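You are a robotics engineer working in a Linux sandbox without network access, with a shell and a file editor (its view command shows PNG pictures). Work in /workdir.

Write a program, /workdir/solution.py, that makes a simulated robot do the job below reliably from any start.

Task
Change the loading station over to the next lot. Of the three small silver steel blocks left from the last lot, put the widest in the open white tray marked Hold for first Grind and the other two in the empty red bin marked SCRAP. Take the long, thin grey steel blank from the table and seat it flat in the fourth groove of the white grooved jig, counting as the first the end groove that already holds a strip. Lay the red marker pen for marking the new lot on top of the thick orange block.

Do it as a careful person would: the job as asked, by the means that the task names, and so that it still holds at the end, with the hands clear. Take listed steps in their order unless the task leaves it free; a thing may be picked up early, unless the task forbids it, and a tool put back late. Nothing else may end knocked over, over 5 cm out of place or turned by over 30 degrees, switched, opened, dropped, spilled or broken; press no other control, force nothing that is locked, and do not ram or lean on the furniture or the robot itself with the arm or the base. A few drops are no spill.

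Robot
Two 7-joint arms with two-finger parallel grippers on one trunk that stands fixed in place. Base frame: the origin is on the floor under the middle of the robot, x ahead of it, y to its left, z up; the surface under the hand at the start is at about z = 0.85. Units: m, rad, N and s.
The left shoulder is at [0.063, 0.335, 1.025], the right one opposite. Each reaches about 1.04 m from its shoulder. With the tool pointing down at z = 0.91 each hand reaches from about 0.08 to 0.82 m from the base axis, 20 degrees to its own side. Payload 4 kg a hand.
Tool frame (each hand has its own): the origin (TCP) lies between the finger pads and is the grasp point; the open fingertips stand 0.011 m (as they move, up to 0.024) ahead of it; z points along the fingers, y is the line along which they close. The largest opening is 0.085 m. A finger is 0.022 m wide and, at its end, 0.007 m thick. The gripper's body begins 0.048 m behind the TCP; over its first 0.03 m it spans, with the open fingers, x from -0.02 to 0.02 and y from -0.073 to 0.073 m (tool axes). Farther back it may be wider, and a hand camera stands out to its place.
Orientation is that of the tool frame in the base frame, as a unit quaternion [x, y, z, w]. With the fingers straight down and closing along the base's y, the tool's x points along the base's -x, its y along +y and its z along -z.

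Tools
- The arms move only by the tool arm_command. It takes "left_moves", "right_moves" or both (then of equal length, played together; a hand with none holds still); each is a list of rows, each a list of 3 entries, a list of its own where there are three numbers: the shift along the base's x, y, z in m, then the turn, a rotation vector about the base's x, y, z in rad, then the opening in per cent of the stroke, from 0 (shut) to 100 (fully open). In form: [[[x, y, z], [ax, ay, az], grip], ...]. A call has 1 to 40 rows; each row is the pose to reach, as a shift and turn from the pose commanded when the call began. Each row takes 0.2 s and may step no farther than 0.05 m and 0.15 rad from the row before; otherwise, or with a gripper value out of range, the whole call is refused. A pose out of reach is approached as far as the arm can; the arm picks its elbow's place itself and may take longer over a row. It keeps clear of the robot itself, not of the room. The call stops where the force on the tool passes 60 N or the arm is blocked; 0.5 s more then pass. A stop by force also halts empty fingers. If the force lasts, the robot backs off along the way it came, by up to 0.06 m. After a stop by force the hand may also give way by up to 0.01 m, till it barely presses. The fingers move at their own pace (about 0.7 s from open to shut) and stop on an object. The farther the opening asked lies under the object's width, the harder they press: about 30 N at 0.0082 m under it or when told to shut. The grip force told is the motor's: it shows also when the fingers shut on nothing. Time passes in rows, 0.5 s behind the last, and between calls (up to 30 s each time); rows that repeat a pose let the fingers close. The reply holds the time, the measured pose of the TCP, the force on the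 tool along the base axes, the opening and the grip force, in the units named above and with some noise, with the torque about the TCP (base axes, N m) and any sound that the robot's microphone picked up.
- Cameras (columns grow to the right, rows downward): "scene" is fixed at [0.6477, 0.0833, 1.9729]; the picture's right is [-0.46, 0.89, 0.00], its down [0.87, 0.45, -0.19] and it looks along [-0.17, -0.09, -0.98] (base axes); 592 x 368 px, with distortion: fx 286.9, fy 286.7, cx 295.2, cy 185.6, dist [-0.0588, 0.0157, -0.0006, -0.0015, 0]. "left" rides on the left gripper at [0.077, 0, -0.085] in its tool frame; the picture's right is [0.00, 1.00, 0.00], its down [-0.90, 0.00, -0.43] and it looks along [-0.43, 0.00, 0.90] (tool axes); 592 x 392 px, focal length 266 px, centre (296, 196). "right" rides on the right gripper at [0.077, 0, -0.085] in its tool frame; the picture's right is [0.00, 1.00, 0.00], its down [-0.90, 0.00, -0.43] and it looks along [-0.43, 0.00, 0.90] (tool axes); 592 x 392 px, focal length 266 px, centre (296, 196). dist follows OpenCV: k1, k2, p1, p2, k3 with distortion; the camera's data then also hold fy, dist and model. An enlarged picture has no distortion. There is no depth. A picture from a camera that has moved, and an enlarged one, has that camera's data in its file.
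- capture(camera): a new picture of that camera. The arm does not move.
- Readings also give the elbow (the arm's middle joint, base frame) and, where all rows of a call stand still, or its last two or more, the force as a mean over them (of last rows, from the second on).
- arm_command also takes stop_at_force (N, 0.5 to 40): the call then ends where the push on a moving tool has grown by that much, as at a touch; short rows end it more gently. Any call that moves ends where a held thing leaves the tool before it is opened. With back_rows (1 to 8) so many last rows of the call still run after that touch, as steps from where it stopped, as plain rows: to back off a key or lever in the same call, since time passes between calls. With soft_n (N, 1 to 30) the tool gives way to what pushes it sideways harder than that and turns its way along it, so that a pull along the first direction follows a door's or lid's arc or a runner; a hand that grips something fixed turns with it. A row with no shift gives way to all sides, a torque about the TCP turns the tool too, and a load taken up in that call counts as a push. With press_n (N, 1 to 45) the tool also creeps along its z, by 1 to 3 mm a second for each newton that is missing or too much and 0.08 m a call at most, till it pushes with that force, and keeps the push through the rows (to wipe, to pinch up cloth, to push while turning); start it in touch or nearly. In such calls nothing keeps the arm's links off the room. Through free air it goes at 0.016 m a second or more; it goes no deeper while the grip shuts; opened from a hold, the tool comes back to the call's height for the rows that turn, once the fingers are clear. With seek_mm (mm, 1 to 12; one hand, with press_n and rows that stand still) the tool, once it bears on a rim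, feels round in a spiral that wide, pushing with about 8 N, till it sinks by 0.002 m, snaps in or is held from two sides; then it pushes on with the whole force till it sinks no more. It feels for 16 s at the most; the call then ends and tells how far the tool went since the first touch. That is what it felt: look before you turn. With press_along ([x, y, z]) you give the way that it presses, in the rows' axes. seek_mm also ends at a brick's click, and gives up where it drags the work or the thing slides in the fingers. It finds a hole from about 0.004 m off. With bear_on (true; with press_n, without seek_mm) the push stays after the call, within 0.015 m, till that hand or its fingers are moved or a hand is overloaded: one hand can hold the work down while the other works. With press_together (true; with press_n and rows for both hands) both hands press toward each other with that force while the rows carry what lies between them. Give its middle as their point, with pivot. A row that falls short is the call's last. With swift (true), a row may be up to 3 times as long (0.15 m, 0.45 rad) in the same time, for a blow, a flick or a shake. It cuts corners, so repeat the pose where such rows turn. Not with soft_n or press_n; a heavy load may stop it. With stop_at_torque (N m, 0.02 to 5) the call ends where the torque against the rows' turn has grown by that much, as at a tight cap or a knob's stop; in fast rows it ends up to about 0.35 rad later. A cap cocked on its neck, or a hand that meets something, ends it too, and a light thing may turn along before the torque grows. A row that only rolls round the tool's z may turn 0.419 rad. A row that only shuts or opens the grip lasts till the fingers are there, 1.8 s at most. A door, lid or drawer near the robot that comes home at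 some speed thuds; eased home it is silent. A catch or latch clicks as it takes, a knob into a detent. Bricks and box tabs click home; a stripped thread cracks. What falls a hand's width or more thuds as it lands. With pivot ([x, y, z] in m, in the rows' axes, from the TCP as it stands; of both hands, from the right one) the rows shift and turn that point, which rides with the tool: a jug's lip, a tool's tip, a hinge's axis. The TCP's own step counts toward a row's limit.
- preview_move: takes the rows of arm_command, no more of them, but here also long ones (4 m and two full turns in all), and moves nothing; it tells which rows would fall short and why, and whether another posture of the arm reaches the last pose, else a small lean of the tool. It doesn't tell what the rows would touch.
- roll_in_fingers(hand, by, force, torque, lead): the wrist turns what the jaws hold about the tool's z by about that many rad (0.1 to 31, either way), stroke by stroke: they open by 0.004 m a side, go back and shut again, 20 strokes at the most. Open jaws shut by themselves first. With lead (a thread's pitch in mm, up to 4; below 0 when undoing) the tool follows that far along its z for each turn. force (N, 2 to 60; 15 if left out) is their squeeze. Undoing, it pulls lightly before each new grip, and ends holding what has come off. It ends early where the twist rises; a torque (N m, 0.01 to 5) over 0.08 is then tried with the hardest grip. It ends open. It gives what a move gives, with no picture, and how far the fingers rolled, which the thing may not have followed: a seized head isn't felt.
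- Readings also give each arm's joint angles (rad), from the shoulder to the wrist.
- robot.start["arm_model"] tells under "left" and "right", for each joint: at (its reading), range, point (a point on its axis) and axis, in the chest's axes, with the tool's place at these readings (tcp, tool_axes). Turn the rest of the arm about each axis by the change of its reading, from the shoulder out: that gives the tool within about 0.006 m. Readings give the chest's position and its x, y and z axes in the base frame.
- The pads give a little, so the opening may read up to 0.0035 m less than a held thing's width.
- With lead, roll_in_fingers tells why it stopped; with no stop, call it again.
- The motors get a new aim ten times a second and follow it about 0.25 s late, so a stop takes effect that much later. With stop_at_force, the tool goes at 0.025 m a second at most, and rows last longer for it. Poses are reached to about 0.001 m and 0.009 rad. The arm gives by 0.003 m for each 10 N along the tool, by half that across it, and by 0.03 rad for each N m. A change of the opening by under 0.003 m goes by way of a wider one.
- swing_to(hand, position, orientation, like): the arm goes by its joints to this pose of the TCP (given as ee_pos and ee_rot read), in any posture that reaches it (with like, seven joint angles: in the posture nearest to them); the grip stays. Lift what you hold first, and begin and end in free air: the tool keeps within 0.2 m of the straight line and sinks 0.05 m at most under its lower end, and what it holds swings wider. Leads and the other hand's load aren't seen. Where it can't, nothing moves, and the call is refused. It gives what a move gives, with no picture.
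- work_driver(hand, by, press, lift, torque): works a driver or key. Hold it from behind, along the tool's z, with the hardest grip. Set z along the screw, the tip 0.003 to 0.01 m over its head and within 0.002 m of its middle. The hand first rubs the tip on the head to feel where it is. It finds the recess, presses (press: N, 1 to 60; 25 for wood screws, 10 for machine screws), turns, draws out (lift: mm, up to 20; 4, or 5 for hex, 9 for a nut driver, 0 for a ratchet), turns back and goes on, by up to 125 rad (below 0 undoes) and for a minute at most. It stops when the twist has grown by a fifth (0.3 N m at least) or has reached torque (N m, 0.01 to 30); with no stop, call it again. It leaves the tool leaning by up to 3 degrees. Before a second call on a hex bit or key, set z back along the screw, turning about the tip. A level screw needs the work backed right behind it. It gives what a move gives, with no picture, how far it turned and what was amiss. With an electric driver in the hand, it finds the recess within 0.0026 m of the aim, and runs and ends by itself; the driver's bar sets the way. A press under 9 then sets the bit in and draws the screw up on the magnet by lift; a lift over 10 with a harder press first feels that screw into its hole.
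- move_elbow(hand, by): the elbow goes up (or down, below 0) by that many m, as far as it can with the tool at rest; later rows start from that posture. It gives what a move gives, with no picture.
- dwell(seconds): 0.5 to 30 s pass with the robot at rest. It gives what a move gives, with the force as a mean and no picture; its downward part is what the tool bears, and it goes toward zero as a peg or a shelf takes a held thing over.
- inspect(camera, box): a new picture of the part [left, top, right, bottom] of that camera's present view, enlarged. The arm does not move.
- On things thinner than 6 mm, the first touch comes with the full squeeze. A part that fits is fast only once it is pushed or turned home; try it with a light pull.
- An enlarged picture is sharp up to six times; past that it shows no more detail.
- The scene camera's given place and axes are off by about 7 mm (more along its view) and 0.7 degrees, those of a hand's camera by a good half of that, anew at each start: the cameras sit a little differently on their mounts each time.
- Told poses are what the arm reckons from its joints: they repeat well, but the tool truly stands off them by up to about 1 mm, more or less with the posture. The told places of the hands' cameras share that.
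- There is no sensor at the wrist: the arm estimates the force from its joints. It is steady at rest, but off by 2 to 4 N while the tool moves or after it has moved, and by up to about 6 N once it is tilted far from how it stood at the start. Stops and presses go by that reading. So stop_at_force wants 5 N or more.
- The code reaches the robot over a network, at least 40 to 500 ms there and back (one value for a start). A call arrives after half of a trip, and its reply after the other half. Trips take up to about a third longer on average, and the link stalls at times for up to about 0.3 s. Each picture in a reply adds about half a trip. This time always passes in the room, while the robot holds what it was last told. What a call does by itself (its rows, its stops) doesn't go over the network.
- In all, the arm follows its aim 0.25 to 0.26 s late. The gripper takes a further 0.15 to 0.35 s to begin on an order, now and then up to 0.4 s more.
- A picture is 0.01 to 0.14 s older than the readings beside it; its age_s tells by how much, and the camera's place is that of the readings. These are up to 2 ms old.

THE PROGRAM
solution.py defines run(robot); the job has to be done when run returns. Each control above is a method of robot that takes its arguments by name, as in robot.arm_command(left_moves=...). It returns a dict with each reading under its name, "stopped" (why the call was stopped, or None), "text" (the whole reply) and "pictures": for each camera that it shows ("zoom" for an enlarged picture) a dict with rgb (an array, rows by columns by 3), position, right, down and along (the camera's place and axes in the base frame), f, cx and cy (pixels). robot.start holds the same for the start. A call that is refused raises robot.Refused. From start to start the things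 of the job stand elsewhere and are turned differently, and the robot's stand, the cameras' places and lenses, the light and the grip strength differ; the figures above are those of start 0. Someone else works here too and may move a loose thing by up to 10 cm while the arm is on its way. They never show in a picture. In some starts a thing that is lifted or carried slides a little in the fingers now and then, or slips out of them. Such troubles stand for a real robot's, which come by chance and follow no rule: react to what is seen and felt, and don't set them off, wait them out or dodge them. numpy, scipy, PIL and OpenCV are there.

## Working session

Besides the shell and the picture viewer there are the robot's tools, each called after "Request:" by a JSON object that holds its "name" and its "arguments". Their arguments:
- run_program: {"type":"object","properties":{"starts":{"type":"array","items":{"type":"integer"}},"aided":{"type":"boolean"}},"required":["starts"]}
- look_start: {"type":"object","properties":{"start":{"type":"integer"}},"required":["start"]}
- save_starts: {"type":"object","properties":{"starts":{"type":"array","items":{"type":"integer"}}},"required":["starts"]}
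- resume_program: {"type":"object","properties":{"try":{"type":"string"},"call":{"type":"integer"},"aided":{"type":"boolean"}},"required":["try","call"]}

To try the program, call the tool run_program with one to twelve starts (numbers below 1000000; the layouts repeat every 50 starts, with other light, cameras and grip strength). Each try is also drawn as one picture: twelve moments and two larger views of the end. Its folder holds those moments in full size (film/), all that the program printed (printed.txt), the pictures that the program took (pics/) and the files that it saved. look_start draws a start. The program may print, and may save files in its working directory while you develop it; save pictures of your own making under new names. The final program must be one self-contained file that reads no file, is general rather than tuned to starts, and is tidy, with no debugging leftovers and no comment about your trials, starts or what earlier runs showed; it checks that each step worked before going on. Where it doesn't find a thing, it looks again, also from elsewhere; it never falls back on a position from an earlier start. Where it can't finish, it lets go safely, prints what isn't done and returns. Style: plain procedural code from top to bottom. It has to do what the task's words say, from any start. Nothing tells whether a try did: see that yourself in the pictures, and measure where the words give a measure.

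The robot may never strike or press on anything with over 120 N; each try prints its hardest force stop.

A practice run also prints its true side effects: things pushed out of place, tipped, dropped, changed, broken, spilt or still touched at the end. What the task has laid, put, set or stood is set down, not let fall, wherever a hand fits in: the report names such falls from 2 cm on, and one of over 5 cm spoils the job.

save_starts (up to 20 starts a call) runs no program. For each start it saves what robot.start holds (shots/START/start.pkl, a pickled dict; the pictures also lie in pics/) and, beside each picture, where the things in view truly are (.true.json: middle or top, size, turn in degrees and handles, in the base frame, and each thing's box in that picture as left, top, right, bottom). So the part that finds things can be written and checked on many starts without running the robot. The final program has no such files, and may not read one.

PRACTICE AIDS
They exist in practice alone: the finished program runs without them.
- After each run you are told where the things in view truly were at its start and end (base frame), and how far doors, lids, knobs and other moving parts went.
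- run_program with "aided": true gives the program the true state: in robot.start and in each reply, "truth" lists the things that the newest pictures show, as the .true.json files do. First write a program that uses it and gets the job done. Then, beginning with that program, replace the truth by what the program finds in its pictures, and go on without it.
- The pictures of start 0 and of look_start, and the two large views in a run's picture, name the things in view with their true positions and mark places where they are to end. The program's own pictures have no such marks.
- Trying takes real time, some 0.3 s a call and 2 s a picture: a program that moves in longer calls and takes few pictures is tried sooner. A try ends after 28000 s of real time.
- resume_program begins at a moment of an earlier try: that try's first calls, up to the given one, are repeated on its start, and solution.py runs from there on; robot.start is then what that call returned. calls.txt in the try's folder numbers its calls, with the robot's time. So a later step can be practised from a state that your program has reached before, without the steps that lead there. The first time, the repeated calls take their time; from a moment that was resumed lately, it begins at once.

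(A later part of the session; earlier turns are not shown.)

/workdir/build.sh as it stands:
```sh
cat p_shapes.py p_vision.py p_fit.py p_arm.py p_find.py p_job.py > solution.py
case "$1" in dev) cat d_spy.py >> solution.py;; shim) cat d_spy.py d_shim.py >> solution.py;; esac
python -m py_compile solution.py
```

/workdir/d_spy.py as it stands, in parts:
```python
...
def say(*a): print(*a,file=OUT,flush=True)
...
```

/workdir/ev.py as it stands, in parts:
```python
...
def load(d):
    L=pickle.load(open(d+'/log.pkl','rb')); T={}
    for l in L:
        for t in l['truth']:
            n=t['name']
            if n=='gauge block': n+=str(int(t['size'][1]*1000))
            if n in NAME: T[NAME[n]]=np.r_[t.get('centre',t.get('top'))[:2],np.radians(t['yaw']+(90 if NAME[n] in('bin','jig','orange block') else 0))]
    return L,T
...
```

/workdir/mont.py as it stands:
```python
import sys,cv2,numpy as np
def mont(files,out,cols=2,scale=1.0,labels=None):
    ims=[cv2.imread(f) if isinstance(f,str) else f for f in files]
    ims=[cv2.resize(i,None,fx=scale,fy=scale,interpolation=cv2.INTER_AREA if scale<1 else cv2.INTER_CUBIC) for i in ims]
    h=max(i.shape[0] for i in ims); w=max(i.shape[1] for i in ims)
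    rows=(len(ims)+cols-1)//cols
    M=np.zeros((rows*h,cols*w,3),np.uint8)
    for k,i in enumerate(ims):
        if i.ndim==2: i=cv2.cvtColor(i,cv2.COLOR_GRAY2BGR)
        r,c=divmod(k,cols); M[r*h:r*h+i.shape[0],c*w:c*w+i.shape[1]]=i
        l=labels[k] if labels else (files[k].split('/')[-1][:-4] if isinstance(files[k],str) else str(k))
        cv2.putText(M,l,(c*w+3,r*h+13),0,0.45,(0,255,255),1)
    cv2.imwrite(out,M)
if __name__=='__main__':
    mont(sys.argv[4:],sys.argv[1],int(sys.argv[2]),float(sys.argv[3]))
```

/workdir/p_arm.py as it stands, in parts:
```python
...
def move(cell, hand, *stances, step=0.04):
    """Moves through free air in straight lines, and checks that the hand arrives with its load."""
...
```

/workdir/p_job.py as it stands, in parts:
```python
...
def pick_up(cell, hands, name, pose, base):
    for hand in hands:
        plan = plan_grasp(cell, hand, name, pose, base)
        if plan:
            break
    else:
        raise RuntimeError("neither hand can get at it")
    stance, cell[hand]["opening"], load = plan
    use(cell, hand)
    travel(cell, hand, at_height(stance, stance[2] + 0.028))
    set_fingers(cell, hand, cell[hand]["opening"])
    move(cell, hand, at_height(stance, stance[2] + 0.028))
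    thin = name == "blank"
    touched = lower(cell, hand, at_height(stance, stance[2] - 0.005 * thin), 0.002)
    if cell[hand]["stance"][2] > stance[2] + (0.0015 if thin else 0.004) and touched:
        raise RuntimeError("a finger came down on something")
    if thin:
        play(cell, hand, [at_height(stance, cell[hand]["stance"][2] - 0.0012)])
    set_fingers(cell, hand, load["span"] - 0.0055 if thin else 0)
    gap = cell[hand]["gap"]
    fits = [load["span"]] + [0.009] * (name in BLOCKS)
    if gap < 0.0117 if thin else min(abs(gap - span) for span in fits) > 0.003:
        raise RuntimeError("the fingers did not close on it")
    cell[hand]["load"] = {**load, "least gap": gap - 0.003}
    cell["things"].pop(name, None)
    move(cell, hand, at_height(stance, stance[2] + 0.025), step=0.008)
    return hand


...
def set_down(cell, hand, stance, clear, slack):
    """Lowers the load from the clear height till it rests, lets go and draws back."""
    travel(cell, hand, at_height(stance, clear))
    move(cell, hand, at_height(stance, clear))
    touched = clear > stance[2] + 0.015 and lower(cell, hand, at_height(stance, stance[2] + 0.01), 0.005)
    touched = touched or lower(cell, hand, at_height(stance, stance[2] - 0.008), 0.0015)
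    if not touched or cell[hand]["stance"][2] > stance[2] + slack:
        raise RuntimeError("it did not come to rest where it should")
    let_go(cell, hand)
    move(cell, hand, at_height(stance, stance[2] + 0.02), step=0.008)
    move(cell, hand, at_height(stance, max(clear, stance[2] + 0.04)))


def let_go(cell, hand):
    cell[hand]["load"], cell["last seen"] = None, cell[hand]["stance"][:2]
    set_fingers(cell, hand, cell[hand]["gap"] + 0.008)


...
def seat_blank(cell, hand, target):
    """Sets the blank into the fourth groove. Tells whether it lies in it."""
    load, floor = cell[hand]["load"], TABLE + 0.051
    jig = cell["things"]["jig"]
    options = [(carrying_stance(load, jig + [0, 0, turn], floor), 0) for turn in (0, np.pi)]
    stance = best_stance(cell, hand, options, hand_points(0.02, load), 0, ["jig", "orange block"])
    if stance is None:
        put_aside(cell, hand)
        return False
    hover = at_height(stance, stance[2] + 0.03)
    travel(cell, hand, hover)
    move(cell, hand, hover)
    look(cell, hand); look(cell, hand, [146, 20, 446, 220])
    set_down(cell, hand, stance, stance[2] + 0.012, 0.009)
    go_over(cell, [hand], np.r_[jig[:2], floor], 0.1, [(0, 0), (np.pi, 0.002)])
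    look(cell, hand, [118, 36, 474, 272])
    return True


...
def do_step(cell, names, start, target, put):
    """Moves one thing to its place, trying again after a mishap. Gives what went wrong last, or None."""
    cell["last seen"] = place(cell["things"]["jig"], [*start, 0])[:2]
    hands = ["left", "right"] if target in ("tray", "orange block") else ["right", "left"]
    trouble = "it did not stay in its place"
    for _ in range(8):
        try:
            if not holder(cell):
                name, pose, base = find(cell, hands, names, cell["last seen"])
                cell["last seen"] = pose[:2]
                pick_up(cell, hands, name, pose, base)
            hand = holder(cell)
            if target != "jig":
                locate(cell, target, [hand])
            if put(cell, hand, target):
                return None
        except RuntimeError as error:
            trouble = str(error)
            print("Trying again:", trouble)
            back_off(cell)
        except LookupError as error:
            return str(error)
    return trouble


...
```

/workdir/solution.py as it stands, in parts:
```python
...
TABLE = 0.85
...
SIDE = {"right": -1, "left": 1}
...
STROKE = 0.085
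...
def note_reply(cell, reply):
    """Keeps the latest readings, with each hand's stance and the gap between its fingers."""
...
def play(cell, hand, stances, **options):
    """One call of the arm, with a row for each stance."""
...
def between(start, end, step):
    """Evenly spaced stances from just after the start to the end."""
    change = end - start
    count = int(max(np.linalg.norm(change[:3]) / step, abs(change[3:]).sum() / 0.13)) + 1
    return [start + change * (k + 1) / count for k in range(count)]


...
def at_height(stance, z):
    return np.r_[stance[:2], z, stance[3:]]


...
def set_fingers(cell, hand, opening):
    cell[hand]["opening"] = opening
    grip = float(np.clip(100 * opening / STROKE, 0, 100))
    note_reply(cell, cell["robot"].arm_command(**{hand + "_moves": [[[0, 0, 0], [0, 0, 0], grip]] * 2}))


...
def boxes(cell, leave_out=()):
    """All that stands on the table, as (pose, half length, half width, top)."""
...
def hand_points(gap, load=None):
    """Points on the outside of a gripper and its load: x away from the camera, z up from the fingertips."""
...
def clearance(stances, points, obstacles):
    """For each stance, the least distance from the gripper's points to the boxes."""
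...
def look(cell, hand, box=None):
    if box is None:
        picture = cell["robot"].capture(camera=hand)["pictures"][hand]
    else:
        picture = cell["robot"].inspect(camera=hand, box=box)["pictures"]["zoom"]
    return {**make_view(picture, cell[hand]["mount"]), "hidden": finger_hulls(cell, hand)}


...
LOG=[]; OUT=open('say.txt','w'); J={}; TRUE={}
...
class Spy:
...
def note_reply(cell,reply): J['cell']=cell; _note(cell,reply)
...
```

```bash
cd /workdir && grep -n "" runs/015_start0/say.txt | sed -n '88,150p' | cut -d: -f2- | cut -c1-190
```

```text
#88 166.2 r move/travel 14r g8 [0.464, -0.0893, 0.9675] F [-0.3, -0.5, 0.1] gap 0.0057 0.1 ['stopped in row 11 (right hand): the held thing left the tool']
#89 167.4 r move/back_off 3r g8 [0.463, -0.0884, 0.9874] F [-0.7, 0.0, -0.2] gap 0.0057 0.0 
#90 169.8 r move/travel 9r g100 [0.4572, -0.0855, 1.0541] F [-1.0, -0.9, 0.0] gap 0.0852 0.2 
#91 PIC 21 right find:['blank']
#92 172.1 r move/travel 7r g100 [0.4433, -0.086, 1.0321] F [0.3, 1.0, -0.7] gap 0.0852 0.1 
#93 PIC 22 right look_closely:['blank']
#94 173.9 r move/travel 5r g33 [0.4119, -0.0677, 0.9599] F [-0.7, -0.3, -0.5] gap 0.0279 0.2 
#95 175.0 r pick_up/do_step 2r g33 [0.4121, -0.0678, 0.9602] F [-0.7, -0.4, -0.8] gap 0.0279 0.1 
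#96 175.8 r move/pick_up 1r g33 [0.4123, -0.0675, 0.9603] F [-0.2, -0.3, -0.6] gap 0.0279 0.0 
#97 179.8 r lower/pick_up 17r g33 [0.412, -0.0675, 0.9267] F [0.1, -0.2, -0.6] gap 0.0279 0.1 
#98 180.7 r pick_up/do_step 1r g33 [0.4122, -0.0674, 0.9258] F [-0.1, -0.4, 0.1] gap 0.0279 0.1 
#99 182.3 r pick_up/do_step 2r g8 [0.412, -0.0673, 0.9255] F [0.1, -0.1, 0.1] gap 0.012 15.7 
#100 183.7 r move/pick_up 4r g8 [0.4125, -0.0679, 0.9578] F [0.8, 0.6, -1.7] gap 0.012 15.4 
#101 185.8 r move/travel 7r g8 [0.5005, -0.136, 0.9565] F [-0.2, -0.7, 0.0] gap 0.012 15.1 
#102 186.6 r move/seat_blank 1r g8 [0.4996, -0.1349, 0.9579] F [-0.5, 0.7, -0.1] gap 0.012 15.1 
#103 PIC 23 right seat_blank:jig
#104 PIC 24 right seat_blank:jig
#105 188.4 r move/travel 3r g8 [0.5008, -0.1368, 0.9388] F [-0.7, -0.6, 0.2] gap 0.012 15.5 
#106 189.2 r move/set_down 1r g8 [0.4994, -0.1354, 0.9398] F [-1.6, -0.5, -0.5] gap 0.012 15.1 
#107 191.6 r lower/set_down 14r g8 [0.4999, -0.1362, 0.9327] F [-1.2, 0.0, -0.4] gap 0.012 15.4 ['stopped in row 9 (right hand): the force on the tool changed']
#108 192.9 r let_go/set_down 2r g24 [0.4999, -0.1362, 0.9326] F [-0.8, 0.1, -1.0] gap 0.0204 0.0 
#109 193.9 r move/set_down 2r g24 [0.5001, -0.1359, 0.9471] F [-0.4, 0.0, 0.3] gap 0.0204 0.0 
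#110 194.7 r move/set_down 1r g24 [0.4997, -0.1357, 0.9676] F [-1.0, -0.7, 0.4] gap 0.0204 0.0 
#111 196.4 r move/travel 5r g100 [0.5368, -0.1367, 1.0252] F [0.5, -0.5, 0.8] gap 0.0852 0.1 
#112 PIC 25 right seat_blank:jig
#113 200.1 r move/travel 13r g100 [0.2693, -0.4499, 1.1135] F [-0.9, -1.1, 0.2] gap 0.0852 0.0 
#114 203.1 l move/travel 11r g100 [0.456, 0.1937, 1.0535] F [-0.8, -1.4, 0.2] gap 0.0852 0.1 
#115 PIC 26 left find:['marker']
#116 207.4 l move/travel 17r g100 [0.5101, 0.1745, 0.9925] F [-0.6, 0.8, 1.5] gap 0.0852 0.1 
#117 PIC 27 left look_closely:['marker']
#118 209.0 l move/travel 4r g40 [0.5093, 0.174, 0.9035] F [0.1, 0.7, -0.1] gap 0.0336 0.1 
#119 210.1 l pick_up/do_step 2r g40 [0.5096, 0.1739, 0.9043] F [0.3, 0.4, -0.3] gap 0.0336 0.1 
#120 210.9 l move/pick_up 1r g40 [0.5102, 0.1741, 0.9044] F [-0.1, -0.7, -0.7] gap 0.0336 0.0 
#121 214.5 l lower/pick_up 15r g40 [0.5102, 0.174, 0.8754] F [1.0, -1.0, 1.3] gap 0.0336 0.1 
#122 216.0 l pick_up/do_step 2r g0 [0.5102, 0.174, 0.8754] F [0.6, -1.1, 0.7] gap 0.0165 29.9 
#123 217.4 l move/pick_up 4r g0 [0.5098, 0.1739, 0.9] F [2.0, -0.9, -4.7] gap 0.0165 29.3 
#124 221.6 l move/travel 17r g0 [0.5586, 0.0413, 1.006] F [-0.3, 2.3, -0.6] gap 0.0168 29.6 
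#125 PIC 28 left look_closely:['orange block']
#126 223.2 l move/travel 4r g0 [0.5606, 0.0381, 0.9552] F [4.8, 0.8, 7.7] gap 0.0168 29.4 
#127 224.0 l move/set_down 1r g0 [0.5604, 0.039, 0.9548] F [7.8, 0.2, 9.6] gap 0.0168 29.6 
#128 225.2 l lower/set_down 4r g0 [0.5622, 0.0384, 0.9528] F [-0.5, -0.7, -0.5] gap 0.0168 30.4 ['stopped in row 3 (left hand): the force on the tool changed ']
#129 226.5 l move/back_off 3r g0 [0.5623, 0.0389, 0.9736] F [-0.5, -0.7, -1.7] gap 0.0168 29.8 
#130 227.7 l move/travel 3r g0 [0.558, 0.0281, 1.0036] F [1.4, -0.2, 0.1] gap 0.0168 29.8 
#131 PIC 29 left look_closely:['orange block']
#132 231.6 l move/travel 15r g0 [0.3655, 0.0343, 0.9071] F [0.3, 2.6, 3.3] gap 0.0165 29.4 
#133 232.5 l move/set_down 1r g0 [0.3654, 0.034, 0.9064] F [-0.8, 4.5, 6.0] gap 0.0165 30.0 
#134 234.1 l lower/set_down 5r g0 [0.3656, 0.0343, 0.885] F [-0.5, 2.4, 4.0] gap 0.0168 29.3 
#135 237.0 l lower/set_down 12r g0 [0.3656, 0.0341, 0.8743] F [-1.7, 2.1, 3.5] gap 0.0168 29.6 ['stopped in row 11 (left hand): the force on the tool changed']
#136 238.4 l let_go/set_down 2r g29 [0.3666, 0.0332, 0.8741] F [0.4, -0.5, 0.5] gap 0.0252 0.0 
#137 239.6 l move/set_down 3r g29 [0.3666, 0.0339, 0.8967] F [-0.3, -0.9, -0.8] gap 0.0252 0.0 
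#138 240.5 l move/set_down 1r g29 [0.3658, 0.0337, 0.9159] F [1.1, -1.0, -2.3] gap 0.0252 0.0 
#139 244.1 l move/travel 15r g100 [0.3655, 0.0352, 1.0538] F [0.1, 1.0, -1.3] gap 0.0852 0.1 
   MOVED jig [ 0.536 -0.138  0.   ] [ 0.527 -0.17   0.14 ]
   MOVED orange block [0.542 0.024 3.124] [ 0.402 -0.019  4.171]
#140 PIC 30 left find:['marker']
#141 247.8 l move/travel 14r g100 [0.3645, -0.0083, 0.9905] F [1.0, 1.5, 0.0] gap 0.0852 0.0 
#142 PIC 31 left look_closely:['marker']
#143 249.4 l move/travel 4r g40 [0.3659, -0.0084, 0.9076] F [-1.4, 2.8, 10.5] gap 0.0345 0.1 
#144 250.5 l pick_up/do_step 2r g40 [0.366, -0.0085, 0.9074] F [-1.1, 2.6, 10.2] gap 0.0345 0.1 
#145 251.3 l move/pick_up 1r g40 [0.3659, -0.0084, 0.9077] F [-2.7, 4.1, 18.0] gap 0.0345 0.1 
#146 252.5 l lower/pick_up 17r g40 [0.3657, -0.0084, 0.9079] F [0.8, 0.6, 1.5] gap 0.0339 0.0 ['stopped in row 3 (left hand): the force on the tool changed ']
#147 253.7 l move/back_off 3r g40 [0.3658, -0.0087, 0.9285] F [1.8, 1.4, -2.2] gap 0.0345 0.1 
#148 257.5 l move/travel 15r g40 [0.2698, 0.4504, 1.1135] F [-0.3, -2.4, -0.7] gap 0.0345 0.1 
```

View /workdir/runs/015_start0/film.png

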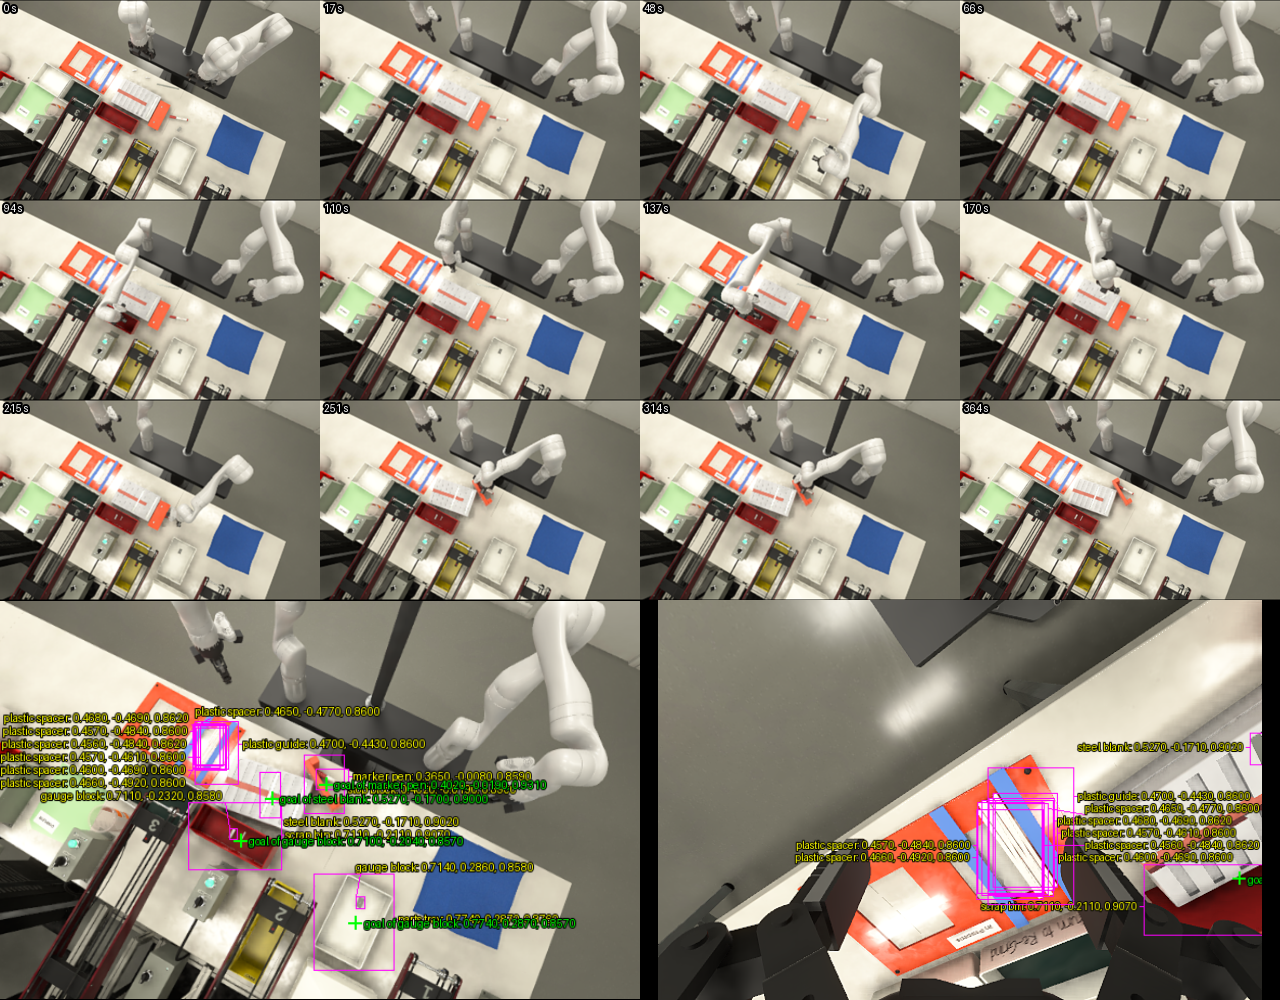

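```bash
cd /workdir && python - <<'E'
import pickle,numpy as np
from mont import mont
L=pickle.load(open('runs/015_start0/log.pkl','rb'))
idx=[21,23,24,25,27,28,29,30,31]
mont([L[i]['pic']['rgb'][...,::-1].copy() for i in idx],'pics/a.png',3,0.75,[f"{i} {L[i]['name']}" for i in idx])
for i in (21,27,28,29): print(i,{n:L[i]['true'][n].round(3).tolist() for n in ('blank','marker','orange block')})
E
sed -n '80,88p' runs/015_start0/say.txt | cut -c1-190
```

```text
21 {'blank': [0.443, -0.086, -0.541, 0.906, 0.908, 180.0], 'marker': [0.51, 0.174, -1.274, 0.85, 0.868, 0.0], 'orange block': [0.559, 0.041, 0.0, 0.85, 0.9, 0.0]}
27 {'blank': [0.536, -0.137, 0.0, 0.901, 0.903, 180.0], 'marker': [0.51, 0.174, -1.274, 0.85, 0.868, 0.0], 'orange block': [0.559, 0.041, 0.0, 0.85, 0.9, 0.0]}
28 {'blank': [0.536, -0.139, 0.0, 0.901, 0.903, 180.0], 'marker': [0.532, 0.043, 3.124, 0.874, 1.007, 68.0], 'orange block': [0.558, 0.028, 0.0, 0.866, 0.955, 76.0]}
29 {'blank': [0.536, -0.139, 0.0, 0.901, 0.903, 180.0], 'marker': [0.522, 0.029, 3.142, 0.903, 1.012, 45.0], 'orange block': [0.542, 0.024, 3.124, 0.85, 0.93, 90.0]}
#80 PIC 20 right look_closely:['blank']
#81 153.1 r move/travel 5r g33 [0.3352, -0.0077, 0.9046] F [0.1, -0.4, -1.6] gap 0.0276 0.0 
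#82 154.1 r pick_up/do_step 2r g33 [0.3351, -0.0076, 0.9046] F [0.2, -0.8, -1.2] gap 0.0276 0.0 
#83 155.0 r move/pick_up 1r g33 [0.3335, -0.0073, 0.9044] F [-0.2, -0.1, -0.7] gap 0.0276 0.2 
#84 159.1 r lower/pick_up 17r g33 [0.3335, -0.0069, 0.876] F [-0.2, -0.7, -0.5] gap 0.0276 0.0 ['stopped in row 17 (right hand): the force on the tool change']
#85 160.0 r pick_up/do_step 1r g33 [0.3342, -0.0063, 0.8758] F [-0.7, -1.6, 1.8] gap 0.0276 0.0 
#86 162.0 r pick_up/do_step 2r g8 [0.3344, -0.0066, 0.8763] F [-0.8, -1.0, 5.2] gap 0.012 14.7 
#87 163.5 r move/pick_up 4r g8 [0.3339, -0.0074, 0.9004] F [1.0, 1.0, -1.5] gap 0.012 14.6 
#88 166.2 r move/travel 14r g8 [0.464, -0.0893, 0.9675] F [-0.3, -0.5, 0.1] gap 0.0057 0.1 ['stopped in row 11 (right hand): the held thing left the tool']
```

View /workdir/pics/a.png

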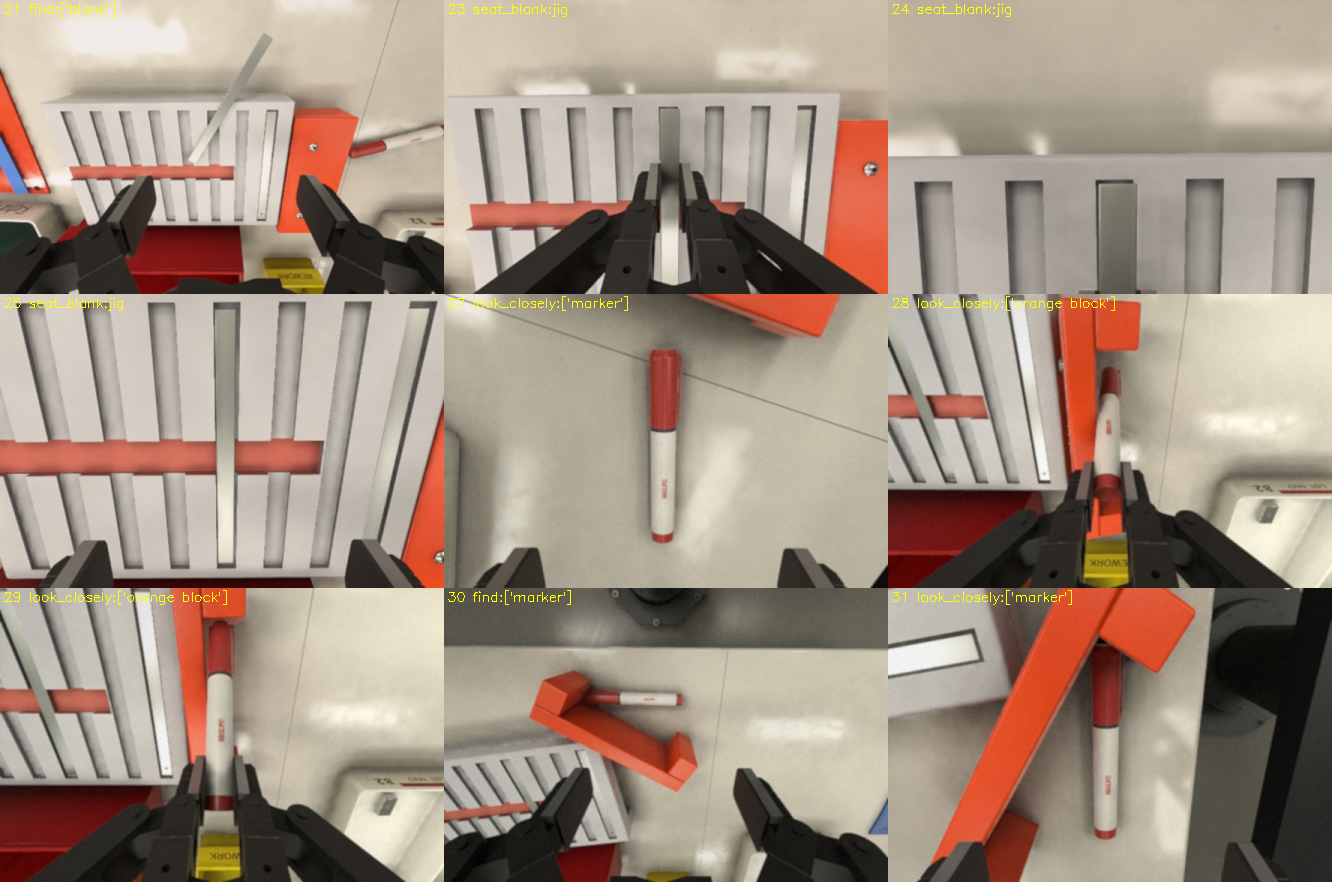

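```bash
cd /workdir && sed -n '121,125p' runs/015_start0/calls.txt && cat > t_b.py <<'E'
def run(robot):
    R=Spy(robot); cell={"robot":R,"things":{}}
    for hand in SIDE: cell[hand]={"stance":np.array([0,0,0,1.8 if hand=='left' else -0.6,0.]),"opening":0 if hand=='left' else STROKE,"load":None,"mount":np.zeros(6)}
    note_reply(cell,robot.start)
    def show():
        look(cell,'left'); print(cell['left']['stance'].round(3),cell['left']['gap'],TRUE['marker'].round(3).tolist(),TRUE['orange block'].round(3).tolist())
    show()
    for n in ('jig','orange block'): cell['things'][n]=TRUE.get(n,np.array([0.536,-0.136,0]))[:3]
    load=dict(extent=0.135,offset=0,lean=0,hang=0.002)
    start=cell['left']['stance']; stance=np.array([0.5586,0.0413,0.98,0,0]); points=hand_points(0.0165,load)
    for z in np.arange(TABLE + 0.035, TABLE + 0.23, 0.015):
        leave, arrive = at_height(start, max(start[2], z)), at_height(stance, max(stance[2], z))
        c=clearance([leave] + between(leave, arrive, 0.015), points, boxes(cell)); print(z,c.min())
        if c.min() > 0.022: break
    path=between(start,leave,0.04)+between(leave,arrive,0.04)
    for k in range(0,12,2): play(cell,'left',path[k:k+2]); show()
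    pickle.dump(LOG,open('log.pkl','wb'))
E
./build.sh dev; cat t_b.py >> solution.py
```

```text
121 214.5 s arm_command
122 216.0 s arm_command
123 217.4 s arm_command
124 221.6 s arm_command
125 221.7 s capture
```

Request:
{"name": "resume_program", "arguments": {"try": "015_start0", "call": 123, "aided": true}}

```text
start 0: the program ran to its end; ended at 225 s after 13 calls; force stops 0; side effects: orange block tipped; orange block was pushed out of place; red marker is still touched; picture: runs/016_start0/film.png
truly, at the start (base frame, m): gauge block middle [0.344, -0.169, 0.854], turned 114.0 degrees; scrap bin middle [0.71, -0.211, 0.907], turned 0.0 degrees; gauge block middle [0.337, -0.288, 0.854], turned 126.0 degrees; gauge block middle [0.579, 0.214, 0.854], turned -21.0 degrees; parts tray middle [0.774, 0.287, 0.876], turned -179.0 degrees; steel blank middle [0.333, -0.003, 0.851], turned -76.0 degrees; fourth jig groove top [0.536, -0.136, 0.9], turned -90.0 degrees; marker pen middle [0.51, 0.174, 0.859], turned -73.0 degrees; stop block middle [0.559, 0.041, 0.875], turned -90.0 degrees; loading jig middle [0.536, -0.156, 0.878], turned -90.0 degrees; ground strip middle [0.536, -0.03, 0.902], turned 0.0 degrees
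truly, at the end (base frame, m): scrap bin middle [0.711, -0.211, 0.907], turned 0.0 degrees; gauge block middle [0.711, -0.232, 0.858], turned -180.0 degrees; gauge block middle [0.714, 0.286, 0.858], turned -179.0 degrees; parts tray middle [0.774, 0.287, 0.876], turned -179.0 degrees; steel blank middle [0.536, -0.137, 0.902], turned 0.0 degrees; fourth jig groove top [0.536, -0.137, 0.9], turned -90.0 degrees; marker pen middle [0.516, 0.063, 0.924], turned -152.0 degrees; stop block middle [0.551, 0.031, 0.89], turned 90.0 degrees; ground strip middle [0.536, -0.03, 0.902], turned 0.0 degrees; loading jig middle [0.536, -0.156, 0.878], turned -90.0 degrees; plastic spacer middle [0.456, -0.484, 0.862], turned -95.0 degrees; plastic spacer middle [0.457, -0.461, 0.86], turned -91.0 degrees; plastic spacer middle [0.457, -0.484, 0.86], turned -91.0 degrees; plastic spacer middle [0.46, -0.469, 0.86], turned -91.0 degrees; plastic spacer middle [0.468, -0.469, 0.862], turned -95.0 degrees; plastic spacer middle [0.465, -0.477, 0.86], turned -91.0 degrees
truly, parts that move: line two start button slides from 0 (shut) to 4 (open) mm: -0 at the start, -0 to -0 on the way, -0 at the end; line two direction switch turns from -45 (shut) to 45 (open) degrees: 0 at the start, 0 to 0 on the way, 0 at the end
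[0.51  0.174 0.876 1.862 0.007] 0.0165 [0.525, 0.119, -1.274, 0.859, 0.895, 8.0] [0.559, 0.04, 0.0, 0.85, 0.9, 0.0]
0.885 0.0016421477840703046
0.9 0.01237334458227298
0.915 0.02317428502758088
[0.513 0.166 0.921 1.742 0.007] 0.0168 [0.522, 0.112, -1.379, 0.874, 0.942, 22.0] [0.557, 0.043, 0.0, 0.85, 0.923, 19.0]
[ 0.519  0.147  0.928  1.49  -0.004] 0.0168 [0.514, 0.097, -1.641, 0.863, 0.951, 32.0] [0.557, 0.043, 0.0, 0.85, 0.924, 20.0]
[0.526 0.13  0.936 1.24  0.013] 0.0168 [0.51, 0.09, -1.92, 0.852, 0.961, 45.0] [0.556, 0.043, 0.0, 0.85, 0.925, 21.0]
[0.533 0.114 0.946 0.992 0.003] 0.0168 [0.511, 0.085, -2.182, 0.849, 0.971, 56.0] [0.556, 0.044, 0.0, 0.85, 0.931, 27.0]
[ 0.539  0.09   0.955  0.743 -0.007] 0.0168 [0.513, 0.069, -2.391, 0.854, 0.979, 59.0] [0.554, 0.042, 0.0, 0.85, 0.943, 49.0]
[0.545 0.077 0.962 0.499 0.004] 0.0168 [0.515, 0.063, -2.653, 0.861, 0.987, 60.0] [0.551, 0.031, 3.142, 0.85, 0.93, 90.0]
```

```bash
cd /workdir && cat > t_b.py <<'E'
def run(robot):
    R=Spy(robot); cell={"robot":R,"things":{}}
    for hand in SIDE: cell[hand]={"stance":np.array([0,0,0,1.8 if hand=='left' else -0.6,0.]),"opening":0.034 if hand=='left' else STROKE,"load":None,"mount":np.zeros(6)}
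    note_reply(cell,robot.start)
    def show():
        look(cell,'left'); print(cell['left']['stance'].round(3),cell['left']['gap'],TRUE['marker'].round(3).tolist())
    show(); set_fingers(cell,'left',0); show(); s=cell['left']['stance']
    for k in (1,2,3,4): play(cell,'left',[at_height(s,s[2]+0.00625*k)]); show()
    pickle.dump(LOG,open('log.pkl','wb'))
E
./build.sh dev; cat t_b.py >> solution.py
```

```text
(no output)
```

Request:
{"name": "resume_program", "arguments": {"try": "015_start0", "call": 121, "aided": true}}

```text
start 0: the program ran to its end; ended at 221 s after 11 calls; force stops 0; side effects: red marker is still touched; picture: runs/017_start0/film.png
truly, at the start (base frame, m): gauge block middle [0.344, -0.169, 0.854], turned 114.0 degrees; scrap bin middle [0.71, -0.211, 0.907], turned 0.0 degrees; gauge block middle [0.337, -0.288, 0.854], turned 126.0 degrees; gauge block middle [0.579, 0.214, 0.854], turned -21.0 degrees; parts tray middle [0.774, 0.287, 0.876], turned -179.0 degrees; steel blank middle [0.333, -0.003, 0.851], turned -76.0 degrees; fourth jig groove top [0.536, -0.136, 0.9], turned -90.0 degrees; marker pen middle [0.51, 0.174, 0.859], turned -73.0 degrees; stop block middle [0.559, 0.041, 0.875], turned -90.0 degrees; loading jig middle [0.536, -0.156, 0.878], turned -90.0 degrees; ground strip middle [0.536, -0.03, 0.902], turned 0.0 degrees
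truly, at the end (base frame, m): scrap bin middle [0.711, -0.211, 0.907], turned 0.0 degrees; gauge block middle [0.711, -0.232, 0.858], turned -180.0 degrees; gauge block middle [0.714, 0.286, 0.858], turned -179.0 degrees; parts tray middle [0.774, 0.287, 0.876], turned -179.0 degrees; steel blank middle [0.536, -0.137, 0.902], turned 0.0 degrees; fourth jig groove top [0.536, -0.136, 0.9], turned -90.0 degrees; marker pen middle [0.526, 0.118, 0.876], turned -73.0 degrees; stop block middle [0.56, 0.04, 0.875], turned -90.0 degrees; ground strip middle [0.536, -0.03, 0.902], turned 0.0 degrees; plastic spacer middle [0.456, -0.484, 0.862], turned -95.0 degrees; plastic spacer middle [0.457, -0.461, 0.86], turned -91.0 degrees; plastic spacer middle [0.457, -0.484, 0.86], turned -91.0 degrees; plastic spacer middle [0.46, -0.469, 0.86], turned -91.0 degrees; plastic spacer middle [0.468, -0.469, 0.862], turned -95.0 degrees; plastic spacer middle [0.465, -0.477, 0.86], turned -91.0 degrees; plastic guide middle [0.47, -0.443, 0.86], turned -91.0 degrees
truly, parts that move: line two start button slides from 0 (shut) to 4 (open) mm: -0 at the start, -0 to -0 on the way, -0 at the end; line two direction switch turns from -45 (shut) to 45 (open) degrees: 0 at the start, 0 to 0 on the way, 0 at the end
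[5.100e-01 1.740e-01 8.510e-01 1.869e+00 1.000e-03] 0.0336 [0.531, 0.12, -1.274, 0.85, 0.868, 0.0]
[5.100e-01 1.740e-01 8.510e-01 1.869e+00 1.000e-03] 0.0168 [0.526, 0.117, -1.274, 0.85, 0.869, 0.0]
[0.51  0.174 0.857 1.869 0.   ] 0.0168 [0.526, 0.117, -1.274, 0.856, 0.875, 1.0]
[0.509 0.174 0.864 1.869 0.004] 0.0168 [0.525, 0.118, -1.274, 0.862, 0.881, 1.0]
[0.511 0.174 0.87  1.867 0.002] 0.0168 [0.527, 0.118, -1.274, 0.86, 0.887, 4.0]
[5.100e-01 1.740e-01 8.760e-01 1.872e+00 1.000e-03] 0.0165 [0.526, 0.118, -1.274, 0.858, 0.894, 8.0]
```

```bash
cd /workdir
python - <<'E'
s=open('/workdir/p_job.py').read()
s=s.replace('''    if thin:
        play(cell''','''    if not between_fingers(cell, hand, name, pose, base):
        raise RuntimeError("it is not between the fingers")
    if thin:
        play(cell''')
s=s.replace('''    let_go(cell, hand)
    move(cell, hand, at_height(stance, stance[2] + 0.02)''','''    look(cell, hand)
    let_go(cell, hand)
    move(cell, hand, at_height(stance, stance[2] + 0.02)''')
s=s.replace('''            print("Trying again:", trouble)
''','''            print("Again:", names[0], trouble[:24])
''')
open('/workdir/p_job.py','w').write(s)
E
cat >> d_shim.py <<'E'
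def between_fingers(cell,hand,name,pose,base):
    look(cell,hand); return np.linalg.norm(TRUE[name][:2]-pose[:2])<0.005
_find=find
def find(cell,hands,names,near):
    m=_find(cell,hands,names,near); say('   FOUND',m[0],(TRUE[m[0]]-np.r_[J['jig'],0,0,0,0]).round(3).tolist()); return m
E
./build.sh shim
```

```text
(no output)
```

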